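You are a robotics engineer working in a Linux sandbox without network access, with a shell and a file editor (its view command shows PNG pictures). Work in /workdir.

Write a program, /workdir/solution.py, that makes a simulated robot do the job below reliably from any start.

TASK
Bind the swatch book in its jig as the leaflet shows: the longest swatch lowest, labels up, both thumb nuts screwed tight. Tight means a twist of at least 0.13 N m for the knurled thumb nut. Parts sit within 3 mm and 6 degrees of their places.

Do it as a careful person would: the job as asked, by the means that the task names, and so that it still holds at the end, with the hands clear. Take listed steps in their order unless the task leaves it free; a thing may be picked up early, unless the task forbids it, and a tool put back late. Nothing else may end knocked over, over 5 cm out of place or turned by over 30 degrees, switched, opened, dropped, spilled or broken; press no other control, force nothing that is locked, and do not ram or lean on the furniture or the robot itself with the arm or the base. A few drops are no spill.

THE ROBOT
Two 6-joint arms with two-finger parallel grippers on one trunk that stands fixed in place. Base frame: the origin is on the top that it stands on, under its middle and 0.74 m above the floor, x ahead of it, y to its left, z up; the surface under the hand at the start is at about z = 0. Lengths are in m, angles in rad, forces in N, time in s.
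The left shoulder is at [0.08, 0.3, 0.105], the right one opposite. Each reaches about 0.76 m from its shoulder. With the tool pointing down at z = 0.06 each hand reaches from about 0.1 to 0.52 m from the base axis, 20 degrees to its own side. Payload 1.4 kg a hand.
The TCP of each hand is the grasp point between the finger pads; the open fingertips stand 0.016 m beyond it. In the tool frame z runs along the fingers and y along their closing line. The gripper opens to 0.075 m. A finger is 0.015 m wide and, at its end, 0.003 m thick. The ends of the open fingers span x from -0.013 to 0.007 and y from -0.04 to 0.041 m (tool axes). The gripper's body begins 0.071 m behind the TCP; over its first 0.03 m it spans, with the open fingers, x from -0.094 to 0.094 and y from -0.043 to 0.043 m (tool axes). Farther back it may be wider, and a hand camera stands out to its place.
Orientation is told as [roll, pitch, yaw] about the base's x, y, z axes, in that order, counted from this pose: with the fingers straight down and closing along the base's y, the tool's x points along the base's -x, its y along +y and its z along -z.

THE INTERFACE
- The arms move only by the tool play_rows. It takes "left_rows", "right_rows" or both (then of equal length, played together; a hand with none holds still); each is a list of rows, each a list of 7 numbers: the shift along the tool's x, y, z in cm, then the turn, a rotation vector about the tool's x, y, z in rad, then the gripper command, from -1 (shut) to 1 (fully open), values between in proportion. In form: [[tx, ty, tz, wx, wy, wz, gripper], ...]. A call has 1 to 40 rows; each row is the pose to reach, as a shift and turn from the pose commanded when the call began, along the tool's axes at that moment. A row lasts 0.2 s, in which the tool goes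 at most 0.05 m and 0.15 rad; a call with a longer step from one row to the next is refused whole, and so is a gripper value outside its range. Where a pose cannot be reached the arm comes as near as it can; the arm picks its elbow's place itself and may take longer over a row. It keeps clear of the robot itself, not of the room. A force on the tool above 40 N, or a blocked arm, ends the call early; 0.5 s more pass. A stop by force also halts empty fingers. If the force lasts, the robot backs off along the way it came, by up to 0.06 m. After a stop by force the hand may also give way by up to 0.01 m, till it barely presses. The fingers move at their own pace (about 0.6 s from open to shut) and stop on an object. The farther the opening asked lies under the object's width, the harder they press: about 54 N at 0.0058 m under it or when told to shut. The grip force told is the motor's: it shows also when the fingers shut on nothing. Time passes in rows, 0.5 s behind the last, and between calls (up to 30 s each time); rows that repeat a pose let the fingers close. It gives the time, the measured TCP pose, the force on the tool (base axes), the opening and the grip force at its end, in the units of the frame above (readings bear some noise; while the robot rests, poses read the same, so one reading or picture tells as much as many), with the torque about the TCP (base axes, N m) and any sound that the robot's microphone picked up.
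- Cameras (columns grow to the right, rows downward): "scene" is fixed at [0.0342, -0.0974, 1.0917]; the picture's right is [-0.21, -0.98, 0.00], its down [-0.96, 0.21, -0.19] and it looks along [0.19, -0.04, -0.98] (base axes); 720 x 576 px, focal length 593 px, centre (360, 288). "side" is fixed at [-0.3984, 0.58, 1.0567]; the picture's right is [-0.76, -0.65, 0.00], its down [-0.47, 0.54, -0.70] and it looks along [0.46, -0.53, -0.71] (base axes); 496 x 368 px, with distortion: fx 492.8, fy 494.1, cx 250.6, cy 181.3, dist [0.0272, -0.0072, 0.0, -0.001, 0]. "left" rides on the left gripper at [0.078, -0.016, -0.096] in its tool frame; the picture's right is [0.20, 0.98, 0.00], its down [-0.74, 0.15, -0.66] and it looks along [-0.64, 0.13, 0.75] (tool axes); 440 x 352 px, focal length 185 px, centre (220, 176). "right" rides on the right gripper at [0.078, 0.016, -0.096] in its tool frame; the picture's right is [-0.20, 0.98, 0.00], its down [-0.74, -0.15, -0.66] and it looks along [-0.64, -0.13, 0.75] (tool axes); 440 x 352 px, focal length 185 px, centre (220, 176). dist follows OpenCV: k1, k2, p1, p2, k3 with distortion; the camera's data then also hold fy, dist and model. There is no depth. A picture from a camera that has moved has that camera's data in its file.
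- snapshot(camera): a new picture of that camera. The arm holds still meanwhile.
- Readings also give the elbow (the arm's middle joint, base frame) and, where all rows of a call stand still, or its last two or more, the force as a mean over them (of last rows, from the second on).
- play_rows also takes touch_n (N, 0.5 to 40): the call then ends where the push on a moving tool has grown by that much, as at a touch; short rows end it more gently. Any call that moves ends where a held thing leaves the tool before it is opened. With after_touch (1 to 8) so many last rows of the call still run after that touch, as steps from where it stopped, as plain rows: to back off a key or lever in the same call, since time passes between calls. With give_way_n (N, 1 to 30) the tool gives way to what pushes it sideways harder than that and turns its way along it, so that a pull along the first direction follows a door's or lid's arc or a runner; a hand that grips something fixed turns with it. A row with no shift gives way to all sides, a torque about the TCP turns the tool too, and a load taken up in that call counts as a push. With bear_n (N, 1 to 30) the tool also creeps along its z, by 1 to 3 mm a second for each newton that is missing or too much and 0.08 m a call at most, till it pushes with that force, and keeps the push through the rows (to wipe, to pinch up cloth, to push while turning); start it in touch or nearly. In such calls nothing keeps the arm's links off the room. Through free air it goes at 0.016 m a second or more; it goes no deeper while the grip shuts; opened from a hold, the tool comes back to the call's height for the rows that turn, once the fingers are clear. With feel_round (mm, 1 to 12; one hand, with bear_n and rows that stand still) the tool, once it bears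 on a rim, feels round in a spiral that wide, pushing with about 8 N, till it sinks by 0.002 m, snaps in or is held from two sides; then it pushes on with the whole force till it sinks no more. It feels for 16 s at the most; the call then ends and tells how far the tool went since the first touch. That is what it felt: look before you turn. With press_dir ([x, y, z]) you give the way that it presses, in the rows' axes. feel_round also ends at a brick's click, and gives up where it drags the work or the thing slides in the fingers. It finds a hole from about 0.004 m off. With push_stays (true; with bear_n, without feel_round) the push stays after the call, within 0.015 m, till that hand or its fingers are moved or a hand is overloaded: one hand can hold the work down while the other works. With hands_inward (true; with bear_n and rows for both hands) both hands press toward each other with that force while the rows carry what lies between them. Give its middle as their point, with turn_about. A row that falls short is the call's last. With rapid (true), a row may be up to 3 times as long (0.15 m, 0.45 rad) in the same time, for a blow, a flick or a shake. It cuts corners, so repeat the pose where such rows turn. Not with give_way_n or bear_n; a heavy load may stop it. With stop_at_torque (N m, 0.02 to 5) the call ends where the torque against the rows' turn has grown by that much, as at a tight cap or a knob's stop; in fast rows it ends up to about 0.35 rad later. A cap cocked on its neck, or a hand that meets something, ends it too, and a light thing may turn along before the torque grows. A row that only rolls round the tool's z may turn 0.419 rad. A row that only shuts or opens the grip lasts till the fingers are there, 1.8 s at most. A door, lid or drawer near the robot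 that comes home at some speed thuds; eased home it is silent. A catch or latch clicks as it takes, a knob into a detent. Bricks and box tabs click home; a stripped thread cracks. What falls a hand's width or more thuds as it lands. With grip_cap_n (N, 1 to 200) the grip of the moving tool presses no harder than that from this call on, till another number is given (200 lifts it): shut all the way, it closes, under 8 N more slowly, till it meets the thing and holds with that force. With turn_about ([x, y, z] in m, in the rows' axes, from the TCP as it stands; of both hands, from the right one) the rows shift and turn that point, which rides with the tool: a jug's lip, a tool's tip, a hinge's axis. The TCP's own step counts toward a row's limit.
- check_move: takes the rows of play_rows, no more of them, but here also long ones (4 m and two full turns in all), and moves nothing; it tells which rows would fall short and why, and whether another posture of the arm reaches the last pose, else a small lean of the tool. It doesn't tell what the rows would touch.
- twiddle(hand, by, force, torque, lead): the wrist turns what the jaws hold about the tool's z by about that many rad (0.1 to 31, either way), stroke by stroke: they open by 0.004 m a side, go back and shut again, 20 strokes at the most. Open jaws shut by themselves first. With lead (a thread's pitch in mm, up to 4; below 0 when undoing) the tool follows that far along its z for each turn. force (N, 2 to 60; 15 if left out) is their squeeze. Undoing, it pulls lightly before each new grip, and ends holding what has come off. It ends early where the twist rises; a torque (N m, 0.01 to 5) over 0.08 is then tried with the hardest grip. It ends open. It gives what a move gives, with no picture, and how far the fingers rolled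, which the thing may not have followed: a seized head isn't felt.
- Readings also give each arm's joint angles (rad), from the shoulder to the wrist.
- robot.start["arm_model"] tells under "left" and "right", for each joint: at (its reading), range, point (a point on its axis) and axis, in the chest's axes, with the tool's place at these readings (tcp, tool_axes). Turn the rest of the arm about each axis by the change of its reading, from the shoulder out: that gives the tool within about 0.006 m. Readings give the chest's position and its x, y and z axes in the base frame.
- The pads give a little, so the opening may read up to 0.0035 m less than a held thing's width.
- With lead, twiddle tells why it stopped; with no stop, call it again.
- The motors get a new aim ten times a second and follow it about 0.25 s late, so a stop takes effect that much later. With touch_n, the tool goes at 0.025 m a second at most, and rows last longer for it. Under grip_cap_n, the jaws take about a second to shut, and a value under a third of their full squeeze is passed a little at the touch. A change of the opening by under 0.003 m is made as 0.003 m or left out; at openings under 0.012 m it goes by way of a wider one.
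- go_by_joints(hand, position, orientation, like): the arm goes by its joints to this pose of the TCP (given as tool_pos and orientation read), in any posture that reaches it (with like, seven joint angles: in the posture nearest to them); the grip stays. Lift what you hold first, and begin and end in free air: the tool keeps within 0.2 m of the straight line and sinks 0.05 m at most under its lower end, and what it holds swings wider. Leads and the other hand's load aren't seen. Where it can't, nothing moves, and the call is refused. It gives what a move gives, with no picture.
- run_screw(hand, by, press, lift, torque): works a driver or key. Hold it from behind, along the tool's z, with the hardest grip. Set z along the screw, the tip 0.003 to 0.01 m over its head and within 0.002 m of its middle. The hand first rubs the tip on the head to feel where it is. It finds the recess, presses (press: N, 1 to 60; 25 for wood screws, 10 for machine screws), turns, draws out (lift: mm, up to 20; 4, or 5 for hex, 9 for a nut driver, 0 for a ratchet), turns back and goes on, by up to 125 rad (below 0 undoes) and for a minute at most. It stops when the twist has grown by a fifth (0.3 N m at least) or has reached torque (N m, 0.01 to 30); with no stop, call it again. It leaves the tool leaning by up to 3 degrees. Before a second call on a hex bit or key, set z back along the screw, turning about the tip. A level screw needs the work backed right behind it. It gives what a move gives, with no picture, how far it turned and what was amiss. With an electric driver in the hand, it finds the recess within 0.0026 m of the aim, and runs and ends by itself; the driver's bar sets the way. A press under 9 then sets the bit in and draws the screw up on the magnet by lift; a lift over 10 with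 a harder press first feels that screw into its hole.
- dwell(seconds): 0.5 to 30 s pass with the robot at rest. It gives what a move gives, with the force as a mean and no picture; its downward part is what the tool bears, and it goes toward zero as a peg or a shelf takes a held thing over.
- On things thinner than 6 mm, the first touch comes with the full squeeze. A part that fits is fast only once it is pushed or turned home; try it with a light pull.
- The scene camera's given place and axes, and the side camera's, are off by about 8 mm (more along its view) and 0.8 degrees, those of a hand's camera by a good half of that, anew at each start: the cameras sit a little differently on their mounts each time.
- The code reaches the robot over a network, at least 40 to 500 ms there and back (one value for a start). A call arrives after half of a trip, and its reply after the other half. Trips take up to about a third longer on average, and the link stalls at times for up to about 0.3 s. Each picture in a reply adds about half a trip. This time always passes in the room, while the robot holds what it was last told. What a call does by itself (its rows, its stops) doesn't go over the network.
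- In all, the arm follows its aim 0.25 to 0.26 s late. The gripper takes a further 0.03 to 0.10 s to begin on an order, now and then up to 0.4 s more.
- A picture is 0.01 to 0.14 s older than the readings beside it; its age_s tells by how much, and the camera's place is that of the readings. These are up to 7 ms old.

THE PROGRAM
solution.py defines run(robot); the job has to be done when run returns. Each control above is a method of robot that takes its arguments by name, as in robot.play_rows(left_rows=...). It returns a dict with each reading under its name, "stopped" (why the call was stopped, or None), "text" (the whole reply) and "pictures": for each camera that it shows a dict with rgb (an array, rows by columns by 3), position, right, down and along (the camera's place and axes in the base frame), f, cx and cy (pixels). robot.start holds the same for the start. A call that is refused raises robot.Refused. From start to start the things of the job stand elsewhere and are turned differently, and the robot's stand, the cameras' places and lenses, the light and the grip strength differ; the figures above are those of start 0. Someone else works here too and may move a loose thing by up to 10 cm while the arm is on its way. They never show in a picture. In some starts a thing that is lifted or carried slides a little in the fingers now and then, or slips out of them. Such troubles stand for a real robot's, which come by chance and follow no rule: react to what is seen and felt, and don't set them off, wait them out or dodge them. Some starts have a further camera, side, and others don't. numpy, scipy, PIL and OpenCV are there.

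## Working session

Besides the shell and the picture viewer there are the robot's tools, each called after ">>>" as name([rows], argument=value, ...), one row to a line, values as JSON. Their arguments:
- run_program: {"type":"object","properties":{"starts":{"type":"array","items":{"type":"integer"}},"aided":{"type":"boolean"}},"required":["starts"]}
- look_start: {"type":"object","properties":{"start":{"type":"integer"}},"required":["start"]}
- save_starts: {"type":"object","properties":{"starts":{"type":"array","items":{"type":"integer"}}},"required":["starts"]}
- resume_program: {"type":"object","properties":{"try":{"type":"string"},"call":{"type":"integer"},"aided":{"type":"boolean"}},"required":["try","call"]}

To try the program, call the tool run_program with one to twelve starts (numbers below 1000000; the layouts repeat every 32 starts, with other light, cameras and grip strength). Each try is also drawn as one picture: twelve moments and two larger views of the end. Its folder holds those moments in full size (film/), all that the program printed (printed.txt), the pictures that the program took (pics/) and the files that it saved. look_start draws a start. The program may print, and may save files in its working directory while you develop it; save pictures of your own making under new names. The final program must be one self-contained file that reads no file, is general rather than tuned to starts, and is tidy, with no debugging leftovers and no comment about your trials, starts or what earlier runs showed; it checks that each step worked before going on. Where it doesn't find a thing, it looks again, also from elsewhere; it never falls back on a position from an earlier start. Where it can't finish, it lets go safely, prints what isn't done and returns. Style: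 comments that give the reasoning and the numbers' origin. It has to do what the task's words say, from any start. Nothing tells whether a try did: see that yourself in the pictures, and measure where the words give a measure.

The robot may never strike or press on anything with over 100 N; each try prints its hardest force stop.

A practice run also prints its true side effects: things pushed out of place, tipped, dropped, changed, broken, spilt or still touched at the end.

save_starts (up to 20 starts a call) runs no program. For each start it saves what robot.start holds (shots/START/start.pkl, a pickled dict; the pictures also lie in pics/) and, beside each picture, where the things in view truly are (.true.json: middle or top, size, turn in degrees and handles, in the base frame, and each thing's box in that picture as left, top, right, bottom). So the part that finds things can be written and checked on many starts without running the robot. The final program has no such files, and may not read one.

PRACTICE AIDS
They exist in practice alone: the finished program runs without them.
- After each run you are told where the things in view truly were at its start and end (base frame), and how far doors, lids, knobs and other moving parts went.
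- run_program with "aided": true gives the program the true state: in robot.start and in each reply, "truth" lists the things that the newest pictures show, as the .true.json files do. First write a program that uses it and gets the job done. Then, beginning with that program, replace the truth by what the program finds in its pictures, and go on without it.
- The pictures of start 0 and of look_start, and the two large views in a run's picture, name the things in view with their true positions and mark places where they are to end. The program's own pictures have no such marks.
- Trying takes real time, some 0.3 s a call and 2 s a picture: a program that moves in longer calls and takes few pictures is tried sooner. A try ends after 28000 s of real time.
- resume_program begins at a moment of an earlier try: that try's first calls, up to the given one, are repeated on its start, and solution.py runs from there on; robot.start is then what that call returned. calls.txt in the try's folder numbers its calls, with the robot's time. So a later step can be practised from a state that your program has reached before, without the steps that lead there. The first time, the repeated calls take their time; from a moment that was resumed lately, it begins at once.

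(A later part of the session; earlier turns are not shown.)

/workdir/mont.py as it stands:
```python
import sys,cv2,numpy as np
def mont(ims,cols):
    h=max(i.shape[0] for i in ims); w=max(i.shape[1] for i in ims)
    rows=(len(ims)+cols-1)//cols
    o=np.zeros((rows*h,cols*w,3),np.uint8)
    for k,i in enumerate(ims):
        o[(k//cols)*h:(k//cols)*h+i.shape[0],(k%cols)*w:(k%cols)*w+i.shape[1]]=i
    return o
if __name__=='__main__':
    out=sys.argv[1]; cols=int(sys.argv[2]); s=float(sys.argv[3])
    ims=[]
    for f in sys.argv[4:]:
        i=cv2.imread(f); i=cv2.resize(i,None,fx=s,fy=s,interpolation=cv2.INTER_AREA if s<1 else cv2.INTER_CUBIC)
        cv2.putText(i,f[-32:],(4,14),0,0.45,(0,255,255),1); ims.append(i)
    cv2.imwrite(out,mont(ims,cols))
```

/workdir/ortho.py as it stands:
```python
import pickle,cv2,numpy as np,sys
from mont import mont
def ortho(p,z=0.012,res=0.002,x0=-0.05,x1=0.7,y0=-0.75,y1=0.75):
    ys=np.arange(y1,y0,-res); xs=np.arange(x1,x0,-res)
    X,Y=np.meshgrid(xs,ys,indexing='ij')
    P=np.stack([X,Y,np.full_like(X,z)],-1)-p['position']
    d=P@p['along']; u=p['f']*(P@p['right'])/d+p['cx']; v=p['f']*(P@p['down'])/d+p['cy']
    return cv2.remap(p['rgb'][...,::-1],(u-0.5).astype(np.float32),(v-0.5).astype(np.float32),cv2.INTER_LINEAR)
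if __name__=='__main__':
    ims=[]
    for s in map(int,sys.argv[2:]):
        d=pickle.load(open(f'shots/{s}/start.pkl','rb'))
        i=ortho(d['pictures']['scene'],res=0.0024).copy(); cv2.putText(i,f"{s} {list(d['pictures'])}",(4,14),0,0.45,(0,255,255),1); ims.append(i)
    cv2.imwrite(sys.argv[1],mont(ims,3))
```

```bash
cd /workdir; python3 -c "
import json
d=json.load(open('shots/0/pics/000_scene.true.json'))
for x in d['things']: print(x)
"; python3 mont.py v/a.png 3 1.2 runs/008_start0/pics/{009,039,057,061,068,072,087,092}_left.png runs/008_start0/pics/{119,126,133,140}_right.png; python3 ortho.py v/b.png 0 1 2 3 4 5 6 7 8 9 10 11
```

```text
{'name': 'back board', 'centre': [0.405, 0.19, 0.025], 'size': [0.06, 0.202, 0.05], 'yaw': -1.0, 'tilt': 0, 'foot_top_z': [0.0, 0.05], 'box': [112, 216, 223, 266]}
{'name': 'black swatch card', 'centre': [0.18, -0.411, 0.014], 'size': [0.054, 0.172, 0.004], 'yaw': -99.0, 'tilt': 0, 'foot_top_z': [0.012, 0.016], 'box': [496, 257, 529, 334]}
{'name': 'blue swatch card', 'centre': [0.22, 0.095, 0.014], 'size': [0.054, 0.16, 0.004], 'yaw': -110.0, 'tilt': 0, 'foot_top_z': [0.012, 0.016], 'box': [210, 280, 255, 371]}
{'name': 'green swatch card', 'centre': [0.278, 0.255, 0.014], 'size': [0.054, 0.148, 0.004], 'yaw': -110.0, 'tilt': 0, 'foot_top_z': [0.012, 0.016], 'box': [118, 271, 164, 355]}
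{'name': 'red swatch card', 'centre': [0.206, -0.243, 0.014], 'size': [0.054, 0.136, 0.004], 'yaw': -99.0, 'tilt': 0, 'foot_top_z': [0.012, 0.016], 'box': [398, 255, 434, 330]}
{'name': 'orange swatch card', 'centre': [0.249, 0.175, 0.014], 'size': [0.054, 0.124, 0.004], 'yaw': -110.0, 'tilt': 0, 'foot_top_z': [0.012, 0.016], 'box': [166, 283, 208, 354]}
{'name': 'yellow swatch card', 'centre': [0.167, -0.495, 0.014], 'size': [0.054, 0.112, 0.004], 'yaw': -99.0, 'tilt': 0, 'foot_top_z': [0.012, 0.016], 'box': [536, 253, 573, 315]}
{'name': 'pink swatch card', 'centre': [0.191, 0.015, 0.014], 'size': [0.054, 0.1, 0.004], 'yaw': -110.0, 'tilt': 0, 'foot_top_z': [0.012, 0.016], 'box': [260, 302, 298, 360]}
{'name': 'white swatch card', 'centre': [0.391, -0.45, 0.002], 'size': [0.054, 0.088, 0.004], 'yaw': 123.0, 'tilt': 0, 'foot_top_z': [0.0, 0.004], 'box': [489, 154, 524, 186]}
{'name': 'header card', 'centre': [0.364, -0.257, 0.014], 'size': [0.056, 0.071, 0.003], 'yaw': -87.0, 'tilt': 0, 'foot_top_z': [0.012, 0.015], 'box': [384, 189, 423, 232]}
{'name': 'binding strip', 'centre': [0.368, -0.337, 0.014], 'size': [0.018, 0.068, 0.004], 'yaw': -87.0, 'tilt': 0, 'foot_top_z': [0.012, 0.016], 'box': [439, 190, 448, 210]}
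{'name': 'knurled thumb nut', 'centre': [0.433, -0.322, 0.007], 'size': [0.02, 0.019, 0.013], 'yaw': -139.0, 'tilt': 0, 'foot_top_z': [0.0, 0.013], 'box': [423, 165, 431, 177]}
{'name': 'ribbed rest', 'centre': [0.365, -0.292, 0.006], 'size': [0.14, 0.056, 0.012], 'yaw': -87.0, 'tilt': 0, 'foot_top_z': [0.0, 0.012], 'box': [382, 186, 449, 231]}
{'name': 'folded grey t-shirt', 'centre': [0.613, 0.36, 0.031], 'size': [0.189, 0.229, 0.021], 'yaw': -3.0, 'tilt': 0, 'foot_top_z': [0.018, 0.043], 'box': [26, 104, 120, 189]}
{'name': 'folded grey t-shirt', 'centre': [0.603, 0.362, 0.01], 'size': [0.189, 0.229, 0.021], 'yaw': -2.0, 'tilt': 0, 'foot_top_z': [-0.002, 0.022], 'box': [22, 117, 124, 214]}
{'name': 'binding leaflet', 'centre': [0.573, -0.108, 0.133], 'size': [0.42, 0.193, 0.265], 'yaw': -92.0, 'tilt': 0, 'foot_top_z': [0.0, 0.265], 'box': [147, 0, 420, 192]}
```

View /workdir/v/a.png

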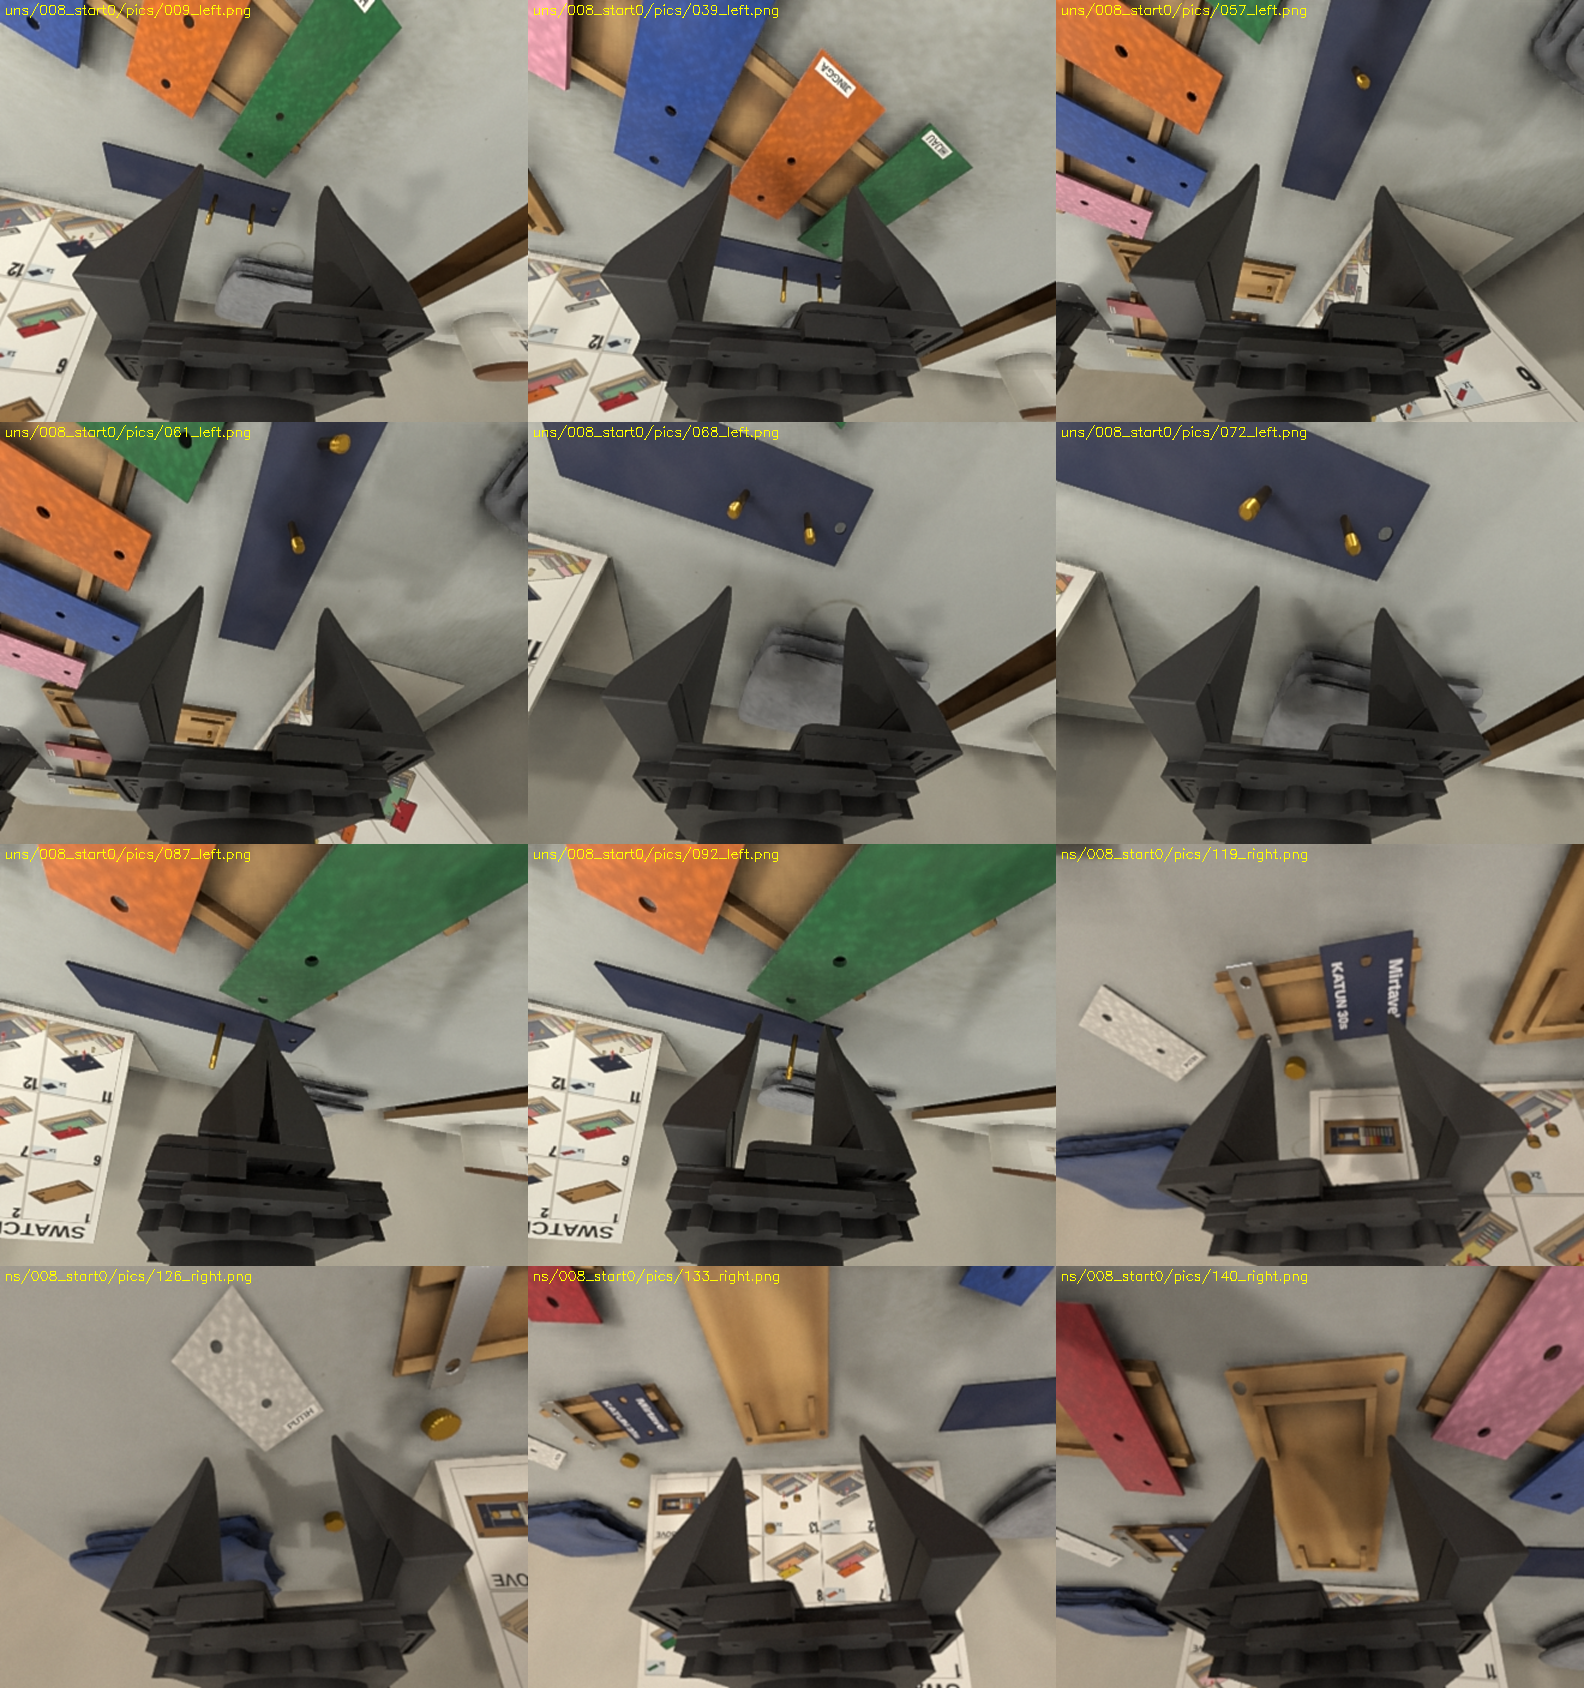

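View /workdir/v/b.png

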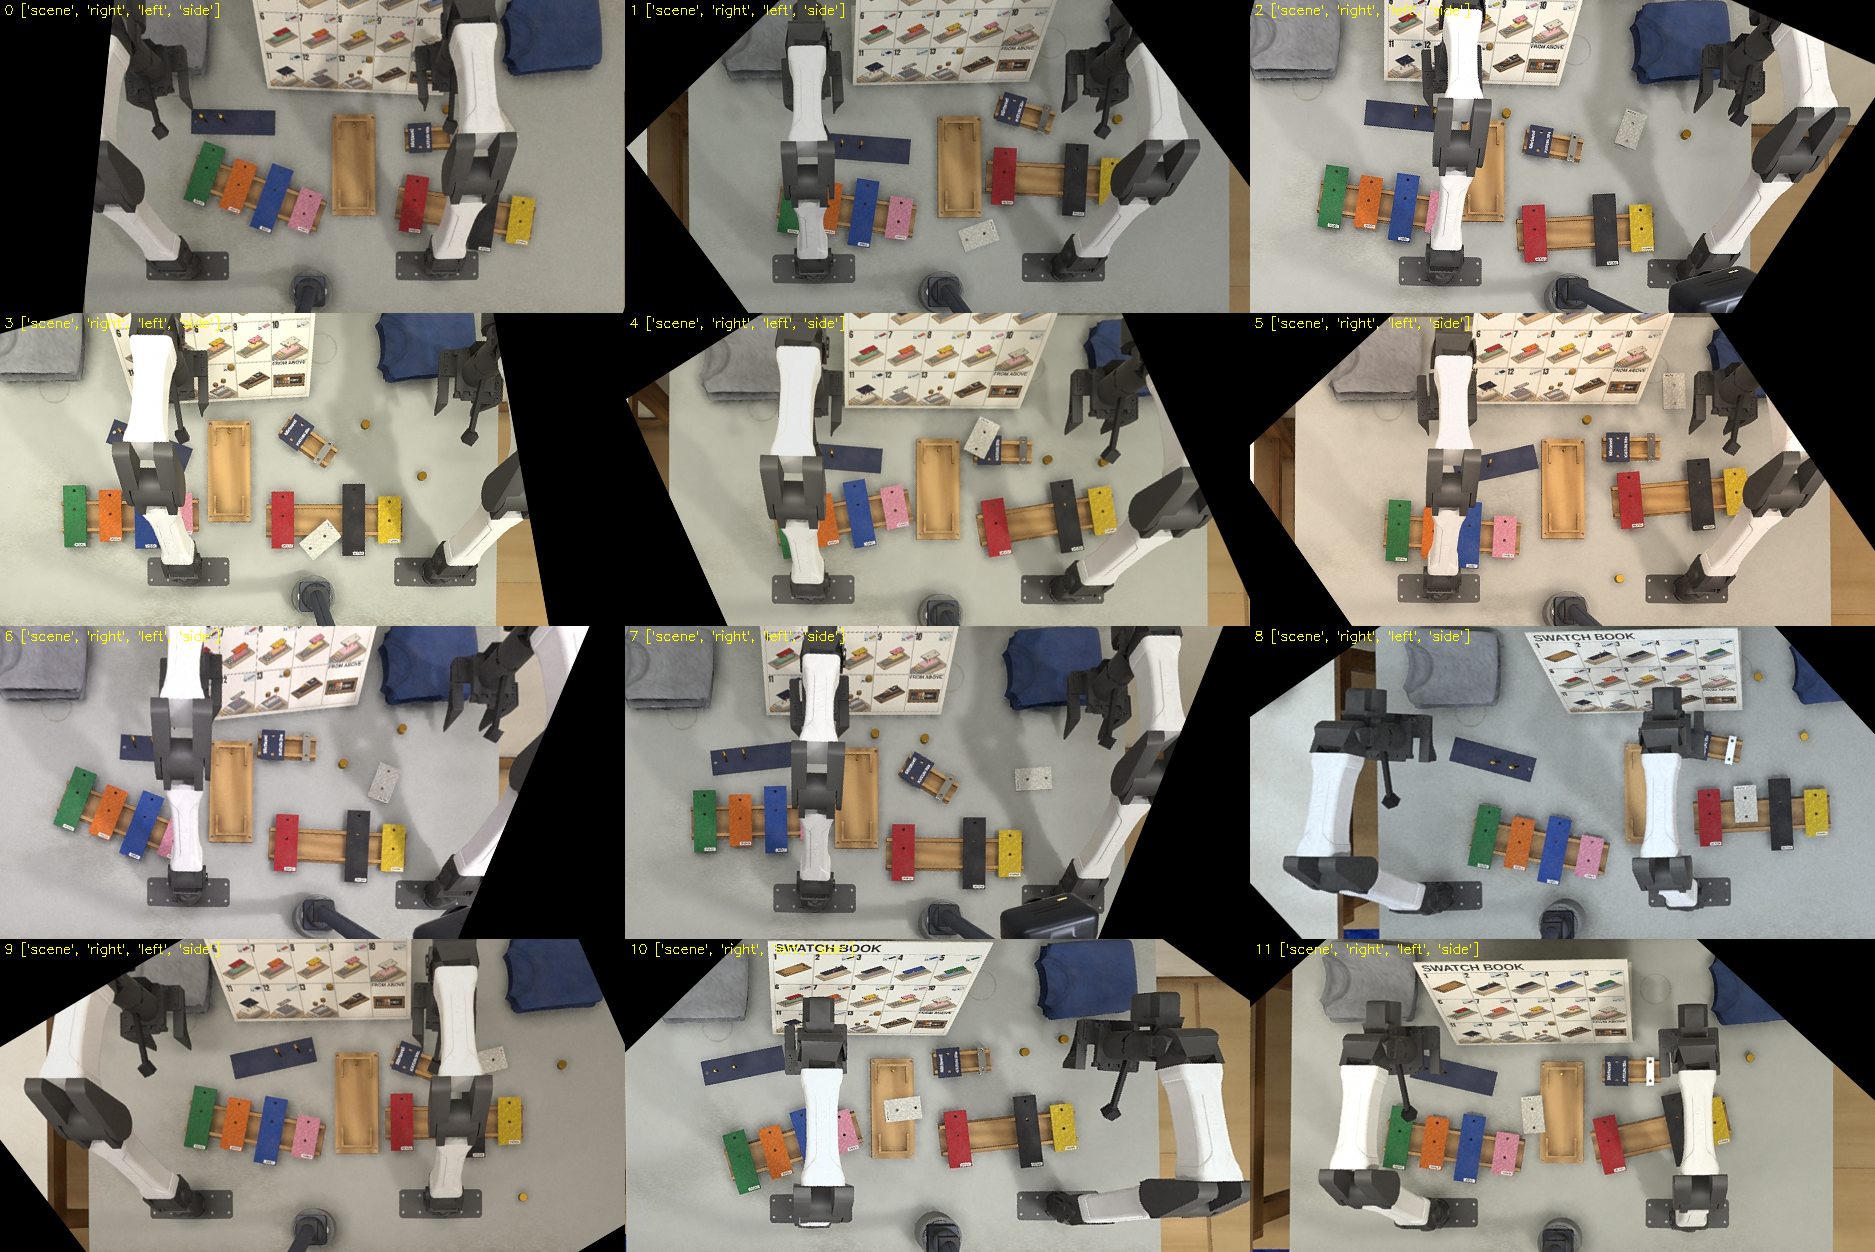

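```bash
mkdir -p /workdir/src && cd /workdir && cat > src/base.py <<'EOF'
from math import acos, asin, atan2, cos, hypot, pi, radians, sin

import cv2
import numpy as np
from scipy.spatial.transform import Rotation


def rot_x(a):
    c, s = cos(a), sin(a)
    return np.array([[1, 0, 0], [0, c, -s], [0, s, c]])


def rot_y(a):
    c, s = cos(a), sin(a)
    return np.array([[c, 0, s], [0, 1, 0], [-s, 0, c]])


def rot_z(a):
    c, s = cos(a), sin(a)
    return np.array([[c, -s, 0], [s, c, 0], [0, 0, 1]])


def rot(vector):
    return cv2.Rodrigues(np.asarray(vector, float))[0]


def rotvec(R):
    return Rotation.from_matrix(R).as_rotvec()


def pose(R=None, p=(0, 0, 0)):
    T = np.eye(4)
    if R is not None:
        T[:3, :3] = R
    T[:3, 3] = p
    return T


def flat(x, y, z, yaw=0.0):
    return pose(rot_z(yaw), (x, y, z))


def inv(T):
    return pose(T[:3, :3].T, -T[:3, :3].T @ T[:3, 3])


def apply(T, points):
    return np.asarray(points, float) @ T[:3, :3].T + T[:3, 3]


def moved(T, d):
    """T shifted by d[:3] and turned about its own origin by d[3:], both in the outer axes."""
    return pose(rot(d[3:]) @ T[:3, :3], T[:3, 3] + d[:3])


def raised(T, dz):
    return pose(T[:3, :3], T[:3, 3] + [0, 0, dz])


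def difference(A, B):
    """The d for which moved(B, d) is A."""
    return np.r_[A[:3, 3] - B[:3, 3], rotvec(A[:3, :3] @ B[:3, :3].T)]


def yaw_of(T):
    return atan2(T[1, 0], T[0, 0])


def wrap(a):
    return (a + pi) % (2 * pi) - pi


DOWN = np.diag([-1.0, 1.0, -1.0])
FLANGE = np.array([[0, 0, 1.0], [0, 1, 0], [-1, 0, 0]])
UPPER, FORE, BEND, LINK = 264.0, hypot(245, 60), atan2(60, 245), 74.0
TCP = np.array([44.0, 0.0, 166.3])
LOW = np.array([-2.58, -1.536, -1.536, -1.536, -1.536, -2.059])
HIGH = np.array([2.58, 2.059, 1.483, 1.536, 1.536, 2.059])


def chain(side, q):
    """Axis and place of each joint, and the tool's pose."""
    R = rot_z(q[0])
    axes, places = [R[:, 2], R[:, 1], R[:, 1], R[:, 1]], [np.array([60.0, 300.0 * side, 105.0])]
    places.append(places[-1] + 20 * R[:, 0])
    R = R @ rot_y(q[1])
    places.append(places[-1] + UPPER * R[:, 2])
    R = R @ rot_y(q[2])
    places.append(places[-1] + R @ [245.0, 0.0, 60.0])
    R = R @ rot_y(q[3])
    places += [places[-1] + LINK * R[:, 0]] * 2
    axes.append(R[:, 2])
    R = R @ rot_z(q[4]) @ rot_x(q[5])
    axes.append(R[:, 0])
    R = R @ FLANGE
    return np.array(axes), np.array(places), pose(R, places[-1] + R @ TCP)


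def forward(side, q):
    return chain(side, q)[2]


def inverse(side, T):
    """Joint angles for a tool pose, elbow up, ranges not checked; None if it is too far."""
    R = T[:3, :3]
    w = T[:3, 3] - R @ TCP - [60, 300 * side, 105]
    q0 = atan2(w[1], w[0])
    L = rot_z(-q0) @ R @ FLANGE.T
    pitch = atan2(-L[2, 0], L[0, 0])
    r, z = hypot(w[0], w[1]) - 20 - LINK * cos(pitch), w[2] + LINK * sin(pitch)
    d = hypot(r, z)
    if not 50 < d < UPPER + FORE - 1:
        return None
    up = atan2(z, r) + acos((UPPER ** 2 + d * d - FORE ** 2) / (2 * UPPER * d))
    q1 = pi / 2 - up
    q2 = BEND - atan2(z - UPPER * sin(up), r - UPPER * cos(up)) - q1
    return np.array([q0, q1, q2, pitch - q1 - q2, asin(np.clip(L[1, 0], -1, 1)), atan2(-L[1, 2], L[1, 1])])


def margin(q):
    """How far the joints are from the ends of their ranges."""
    return -1.0 if q is None else min((q - LOW).min(), (HIGH - q).min())
EOF
cat > src/collect.py <<'EOF'
import pickle
class Arm:
    def __init__(s, robot, name):
        s.robot, s.name, s.side, s.grip = robot, name, 1 if name == 'left' else -1, 1.0
        s.read(robot.start)
    def read(s, r):
        s.last = r
        s.T = pose(Rotation.from_euler('xyz', r[s.name + '_orientation']).as_matrix() @ DOWN, 1e3 * np.array(r[s.name + '_tool_pos']))
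        s.q = inverse(s.side, s.T)
    def sync(s, q):
        T = forward(s.side, q)
        r = s.robot.go_by_joints(hand=s.name, position=list(T[:3, 3] / 1e3), orientation=list(Rotation.from_matrix(T[:3, :3] @ DOWN).as_euler('xyz')), like=list(s.last[s.name + '_joint angles']))
        s.read(r); s.aim = q
    def play(s, qs, **kw):
        for i in range(0, len(qs), 40):
            B = inv(forward(s.side, s.aim)); rows = []
            for q in qs[i:i + 40]:
                D = B @ forward(s.side, q); rows.append([*map(float, D[:3, 3] / 10), *map(float, rotvec(D[:3, :3])), s.grip])
            r = s.robot.play_rows(**{s.name + '_rows': rows}, **kw); s.read(r); s.aim = qs[i:i + 40][-1]
            if r['stopped'] or 'short' in r['text']: print(r['text'])
        return r
    def line(s, a, b):
        n = 1
        while True:
            qs = [a + (b - a) * k / n for k in range(n + 1)]; Ts = [forward(s.side, q) for q in qs]
            d = np.array([difference(x, y) for x, y in zip(Ts, Ts[1:])])
            if np.linalg.norm(d[:, :3], axis=1).max() < 45 and np.linalg.norm(d[:, 3:], axis=1).max() < .14: return qs[1:]
            n += 1
    def via(s, *qs):
        rows = []; a = s.aim
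        for q in qs: rows += s.line(a, q); a = q
        return s.play(rows + [a] * 2)
def polar(side, a0, r, z, pitch):
    q = inverse(side, pose(rot_y(pitch) @ DOWN, (60 + r, 300 * side, z))); q[0] = a0; return q
def run(robot):
    log = []; arms = [Arm(robot, 'left'), Arm(robot, 'right')]
    def snap(a, tag, cam):
        r = robot.snapshot(camera=cam); log.append(dict(tag=tag, h=a.name, cam=cam, pic=r['pictures'][cam], read={k: v for k, v in a.last.items() if k not in ('truth', 'pictures')}, aim=a.aim, q=a.q, truth=r['truth']))
    for a in arms:
        a.sync(polar(a.side, a.q[0], 300, 150, -0.1))
        a.via(polar(a.side, a.side * 1.5, 260, 160, -0.1), polar(a.side, a.side * 2.35, 260, 160, -0.1), polar(a.side, a.side * 2.35, 380, 160, -0.2))
    for c in ('scene', 'side'):
        if c in robot.start['pictures']: snap(arms[0], 'park', c)
    truth = {}
    for e in [robot.start] + log:
        ts = e['truth']
        for t in ts: truth[(t['name'], tuple(np.round(t['centre'], 2)))] = t
    for a in arms:
        for g in (-0.47, 0.44, 1.0):
            a.grip = g; a.play([a.aim] * 5); snap(a, 'grip', a.name)
        a.via(polar(a.side, a.side * 2.35, 260, 160, -0.1), polar(a.side, a.side * .8, 260, 160, -0.1))
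        for t in truth.values():
            n = t['name']
            if not any(k in n for k in ('white', 'black', 'strip', 'nut', 'board', 'header', 'blue swatch', 'yellow')): continue
            c = np.array(t['centre']) * 1e3; y = radians(t['yaw'] + 90)
            if c[1] * a.side < 0: continue
            if 'swatch' in n: c[:2] += (t['size'][1] * 500 - 35.5) * np.array([cos(y), sin(y)])
            c[0] = min(c[0], 410); c[2] = 95 if 'board' in n else 80
            if 'nut' in n: y = atan2(c[1] - 300 * a.side, c[0] - 60)
            qs = [inverse(a.side, pose(rot_z(y + f) @ rot_y(p) @ DOWN, c)) for p in (-.15, 0, -.4) for f in (0, pi)]
            qs = [q for q in qs if margin(q) > .03 and hypot(*(chain(a.side, q)[1][4] - chain(a.side, q)[1][0])[:2]) > 150]
            if not qs: print('no view', n); continue
            up = lambda q: q + [0, -.2, 0, 0, 0, 0]
            a.via(up(a.aim), up(qs[0]), qs[0]); snap(a, n, a.name)
        a.via(a.aim + [0, -.2, 0, 0, 0, 0], polar(a.side, a.side * .8, 260, 160, -0.1))
    pickle.dump(dict(log=log, truth=list(truth.values())), open('log.pkl', 'wb'))
EOF
cat src/base.py src/collect.py > solution.py; python3 -c "
exec(open('solution.py').read())
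np.set_printoptions(precision=2,suppress=True)
for a in [(0,300,150,-.1),(1.5,260,160,-.1),(2.35,380,160,-.2)]:
    q=polar(1,*a); print(q,margin(q),chain(1,q)[1][2:5],forward(1,q)[:3,3])
"
```

```text
[ 0.    0.19 -0.06  1.35  0.   -0.  ] 0.18965389374821684 [[129.24 300.   364.37]
 [379.79 300.   393.49]
 [387.18 300.   319.86]] [360. 300. 150.]
[ 1.5   0.04  0.06  1.37  0.   -0.  ] 0.1674513660050534 [[ 62.12 329.87 368.81]
 [ 79.79 579.09 403.49]
 [ 80.31 586.46 329.86]] [ 78.39 559.35 160.  ]
[ 2.35  0.43 -0.43  1.37  0.   -0.  ] 0.16779725762999886 [[ -31.51  392.65  344.89]
 [-203.79  567.07  404.25]
 [-214.12  577.53  331.73]] [-207.03  570.36  160.  ]
```

>>> run_program(starts=[32,33,34,35], aided=true)

```text
start 32: the program ran to its end; ended at 73 s after 40 calls; force stops 0; side effects: none; picture: runs/009_start32/film.png
truly, at the start (base frame, m): back board middle [0.405, 0.19, 0.025], turned -1.0 degrees; black swatch card middle [0.18, -0.411, 0.014], turned -99.0 degrees; blue swatch card middle [0.22, 0.095, 0.014], turned -110.0 degrees; green swatch card middle [0.278, 0.255, 0.014], turned -110.0 degrees; red swatch card middle [0.206, -0.243, 0.014], turned -99.0 degrees; orange swatch card middle [0.249, 0.175, 0.014], turned -110.0 degrees; yellow swatch card middle [0.167, -0.495, 0.014], turned -99.0 degrees; pink swatch card middle [0.191, 0.015, 0.014], turned -110.0 degrees; white swatch card middle [0.391, -0.45, 0.002], turned 123.0 degrees; header card middle [0.364, -0.257, 0.014], turned -87.0 degrees; binding strip middle [0.368, -0.337, 0.014], turned -87.0 degrees; knurled thumb nut middle [0.433, -0.322, 0.007], turned -139.0 degrees; ribbed rest middle [0.365, -0.292, 0.006], turned -87.0 degrees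; folded grey t-shirt middle [0.613, 0.36, 0.031], turned -3.0 degrees; folded grey t-shirt middle [0.603, 0.362, 0.01], turned -2.0 degrees; binding leaflet middle [0.573, -0.108, 0.133], turned -92.0 degrees
truly, at the end (base frame, m): back board middle [0.405, 0.19, 0.025], turned -1.0 degrees; black swatch card middle [0.18, -0.411, 0.014], turned -99.0 degrees; blue swatch card middle [0.22, 0.095, 0.014], turned -110.0 degrees; green swatch card middle [0.278, 0.255, 0.014], turned -110.0 degrees; red swatch card middle [0.206, -0.243, 0.014], turned -99.0 degrees; orange swatch card middle [0.249, 0.175, 0.014], turned -110.0 degrees; yellow swatch card middle [0.167, -0.495, 0.014], turned -99.0 degrees; pink swatch card middle [0.191, 0.015, 0.014], turned -110.0 degrees; white swatch card middle [0.391, -0.45, 0.002], turned 123.0 degrees; header card middle [0.364, -0.257, 0.014], turned -87.0 degrees; binding strip middle [0.368, -0.337, 0.014], turned -87.0 degrees; knurled thumb nut middle [0.433, -0.322, 0.007], turned -139.0 degrees; knurled thumb nut middle [0.537, -0.389, 0.007], turned -104.0 degrees; ribbed rest middle [0.187, -0.366, 0.006], turned -99.0 degrees; ribbed rest middle [0.365, -0.292, 0.006], turned -87.0 degrees; folded blue t-shirt middle [0.605, -0.56, 0.031], turned 3.0 degrees

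start 33: the program ran to its end; ended at 69 s after 40 calls; force stops 0; side effects: none; picture: runs/009_start33/film.png
truly, at the start (base frame, m): back board middle [0.347, 0.168, 0.025], turned -5.0 degrees; black swatch card middle [0.266, -0.323, 0.014], turned -93.0 degrees; blue swatch card middle [0.19, 0.181, 0.014], turned -99.0 degrees; green swatch card middle [0.217, 0.349, 0.014], turned -99.0 degrees; red swatch card middle [0.276, -0.154, 0.014], turned -93.0 degrees; orange swatch card middle [0.204, 0.265, 0.014], turned -99.0 degrees; yellow swatch card middle [0.261, -0.408, 0.014], turned -93.0 degrees; pink swatch card middle [0.177, 0.097, 0.014], turned -99.0 degrees; white swatch card middle [0.138, -0.096, 0.002], turned 19.0 degrees; header card middle [0.435, -0.173, 0.014], turned -107.0 degrees; binding strip middle [0.413, -0.25, 0.014], turned -107.0 degrees; knurled thumb nut middle [0.412, -0.427, 0.007], turned -2.0 degrees; knurled thumb nut middle [0.453, -0.414, 0.007], turned -97.0 degrees; ribbed rest middle [0.425, -0.207, 0.006], turned -107.0 degrees; ribbed rest middle [0.269, -0.279, 0.006], turned -93.0 degrees; ribbed rest middle [0.197, 0.22, 0.006], turned -99.0 degrees
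truly, at the end (base frame, m): back board middle [0.347, 0.168, 0.025], turned -5.0 degrees; black swatch card middle [0.266, -0.323, 0.014], turned -93.0 degrees; blue swatch card middle [0.19, 0.181, 0.014], turned -99.0 degrees; green swatch card middle [0.217, 0.349, 0.014], turned -99.0 degrees; red swatch card middle [0.276, -0.154, 0.014], turned -93.0 degrees; orange swatch card middle [0.204, 0.265, 0.014], turned -99.0 degrees; yellow swatch card middle [0.261, -0.408, 0.014], turned -93.0 degrees; pink swatch card middle [0.177, 0.097, 0.014], turned -99.0 degrees; white swatch card middle [0.138, -0.096, 0.002], turned 19.0 degrees; header card middle [0.435, -0.173, 0.014], turned -107.0 degrees; binding strip middle [0.413, -0.25, 0.014], turned -107.0 degrees; knurled thumb nut middle [0.412, -0.427, 0.007], turned -2.0 degrees; knurled thumb nut middle [0.453, -0.414, 0.007], turned -97.0 degrees; ribbed rest middle [0.269, -0.279, 0.006], turned -93.0 degrees; ribbed rest middle [0.197, 0.22, 0.006], turned -99.0 degrees; ribbed rest middle [0.425, -0.207, 0.006], turned -107.0 degrees

start 34: the program ran to its end; ended at 91 s after 40 calls; force stops 0; side effects: none; picture: runs/009_start34/film.png
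truly, at the start (base frame, m): back board middle [0.431, 0.383, 0.025], turned 175.0 degrees; black swatch card middle [0.16, -0.093, 0.014], turned -86.0 degrees; blue swatch card middle [0.208, 0.389, 0.014], turned -98.0 degrees; green swatch card middle [0.231, 0.558, 0.014], turned -98.0 degrees; red swatch card middle [0.15, 0.076, 0.014], turned -86.0 degrees; orange swatch card middle [0.22, 0.474, 0.014], turned -98.0 degrees; yellow swatch card middle [0.165, -0.178, 0.014], turned -86.0 degrees; pink swatch card middle [0.196, 0.305, 0.014], turned -98.0 degrees; white swatch card middle [0.407, -0.156, 0.002], turned 71.0 degrees; header card middle [0.37, 0.067, 0.014], turned -100.0 degrees; binding strip middle [0.357, -0.012, 0.014], turned -100.0 degrees; knurled thumb nut middle [0.394, -0.287, 0.007], turned 126.0 degrees; knurled thumb nut middle [0.439, 0.145, 0.007], turned 12.0 degrees; binding leaflet middle [0.608, 0.227, 0.133], turned -91.0 degrees; folded blue t-shirt middle [0.605, -0.26, 0.031], turned 3.0 degrees; folded blue t-shirt middle [0.603, -0.253, 0.01], turned 3.0 degrees
truly, at the end (base frame, m): back board middle [0.431, 0.383, 0.025], turned 175.0 degrees; black swatch card middle [0.16, -0.093, 0.014], turned -86.0 degrees; blue swatch card middle [0.208, 0.389, 0.014], turned -98.0 degrees; green swatch card middle [0.231, 0.558, 0.014], turned -98.0 degrees; red swatch card middle [0.15, 0.076, 0.014], turned -86.0 degrees; orange swatch card middle [0.22, 0.474, 0.014], turned -98.0 degrees; yellow swatch card middle [0.165, -0.178, 0.014], turned -86.0 degrees; pink swatch card middle [0.196, 0.305, 0.014], turned -98.0 degrees; white swatch card middle [0.407, -0.156, 0.002], turned 71.0 degrees; header card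 middle [0.37, 0.067, 0.014], turned -100.0 degrees; binding strip middle [0.357, -0.012, 0.014], turned -100.0 degrees; knurled thumb nut middle [0.394, -0.287, 0.007], turned 126.0 degrees; knurled thumb nut middle [0.439, 0.145, 0.007], turned 12.0 degrees; ribbed rest middle [0.213, 0.429, 0.006], turned -98.0 degrees; folded grey t-shirt middle [0.613, 0.66, 0.031], turned -3.0 degrees; folded grey t-shirt middle [0.603, 0.662, 0.01], turned -2.0 degrees

start 35: the program ran to its end; ended at 74 s after 40 calls; force stops 0; side effects: none; picture: runs/009_start35/film.png
truly, at the start (base frame, m): back board middle [0.364, 0.393, 0.025], turned -21.0 degrees; black swatch card middle [0.184, -0.098, 0.014], turned -90.0 degrees; blue swatch card middle [0.195, 0.4, 0.014], turned -89.0 degrees; green swatch card middle [0.192, 0.569, 0.014], turned -89.0 degrees; red swatch card middle [0.183, 0.072, 0.014], turned -90.0 degrees; orange swatch card middle [0.193, 0.485, 0.014], turned -89.0 degrees; yellow swatch card middle [0.184, -0.183, 0.014], turned -90.0 degrees; pink swatch card middle [0.196, 0.315, 0.014], turned -89.0 degrees; white swatch card middle [0.136, -0.018, 0.012], turned 41.0 degrees; header card middle [0.393, 0.039, 0.014], turned -125.0 degrees; binding strip middle [0.346, -0.027, 0.014], turned -125.0 degrees; knurled thumb nut middle [0.413, -0.127, 0.007], turned -80.0 degrees; knurled thumb nut middle [0.29, -0.264, 0.007], turned 129.0 degrees; binding leaflet middle [0.566, 0.224, 0.133], turned -87.0 degrees; folded blue t-shirt middle [0.605, -0.26, 0.031], turned 3.0 degrees; folded blue t-shirt middle [0.603, -0.253, 0.01], turned 3.0 degrees
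truly, at the end (base frame, m): back board middle [0.364, 0.393, 0.025], turned -21.0 degrees; black swatch card middle [0.184, -0.098, 0.014], turned -90.0 degrees; blue swatch card middle [0.195, 0.4, 0.014], turned -89.0 degrees; green swatch card middle [0.192, 0.569, 0.014], turned -89.0 degrees; red swatch card middle [0.183, 0.072, 0.014], turned -90.0 degrees; orange swatch card middle [0.193, 0.485, 0.014], turned -89.0 degrees; yellow swatch card middle [0.184, -0.183, 0.014], turned -90.0 degrees; pink swatch card middle [0.196, 0.315, 0.014], turned -89.0 degrees; white swatch card middle [0.136, -0.018, 0.012], turned 41.0 degrees; header card middle [0.393, 0.039, 0.014], turned -125.0 degrees; binding strip middle [0.346, -0.027, 0.014], turned -125.0 degrees; knurled thumb nut middle [0.413, -0.127, 0.007], turned -80.0 degrees; knurled thumb nut middle [0.29, -0.264, 0.007], turned 129.0 degrees; ribbed rest middle [0.194, 0.44, 0.006], turned -89.0 degrees; binding leaflet middle [0.566, 0.224, 0.133], turned -87.0 degrees; folded grey t-shirt middle [0.613, 0.66, 0.031], turned -3.0 degrees
```

```bash
cd /workdir; cat runs/009_start3*/printed.txt | cut -c1-300 | head -20; cat > show.py <<'EOF'
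import sys,pickle,cv2,glob,numpy as np
from mont import mont
from ortho import ortho
ims=[]
for d in sys.argv[2:]:
    L=pickle.load(open(d+'/log.pkl','rb'))['log']
    ims.append(ortho(L[0]['pic'],res=0.0018))
cv2.imwrite(sys.argv[1],mont(ims,2))
EOF
python3 show.py v/a.png runs/009_start3*; python3 mont.py v/b.png 4 1 $(ls runs/009_start33/pics/*.png | grep -v 000_ | grep -v scene| head -16)
```

```text
(no output)
```

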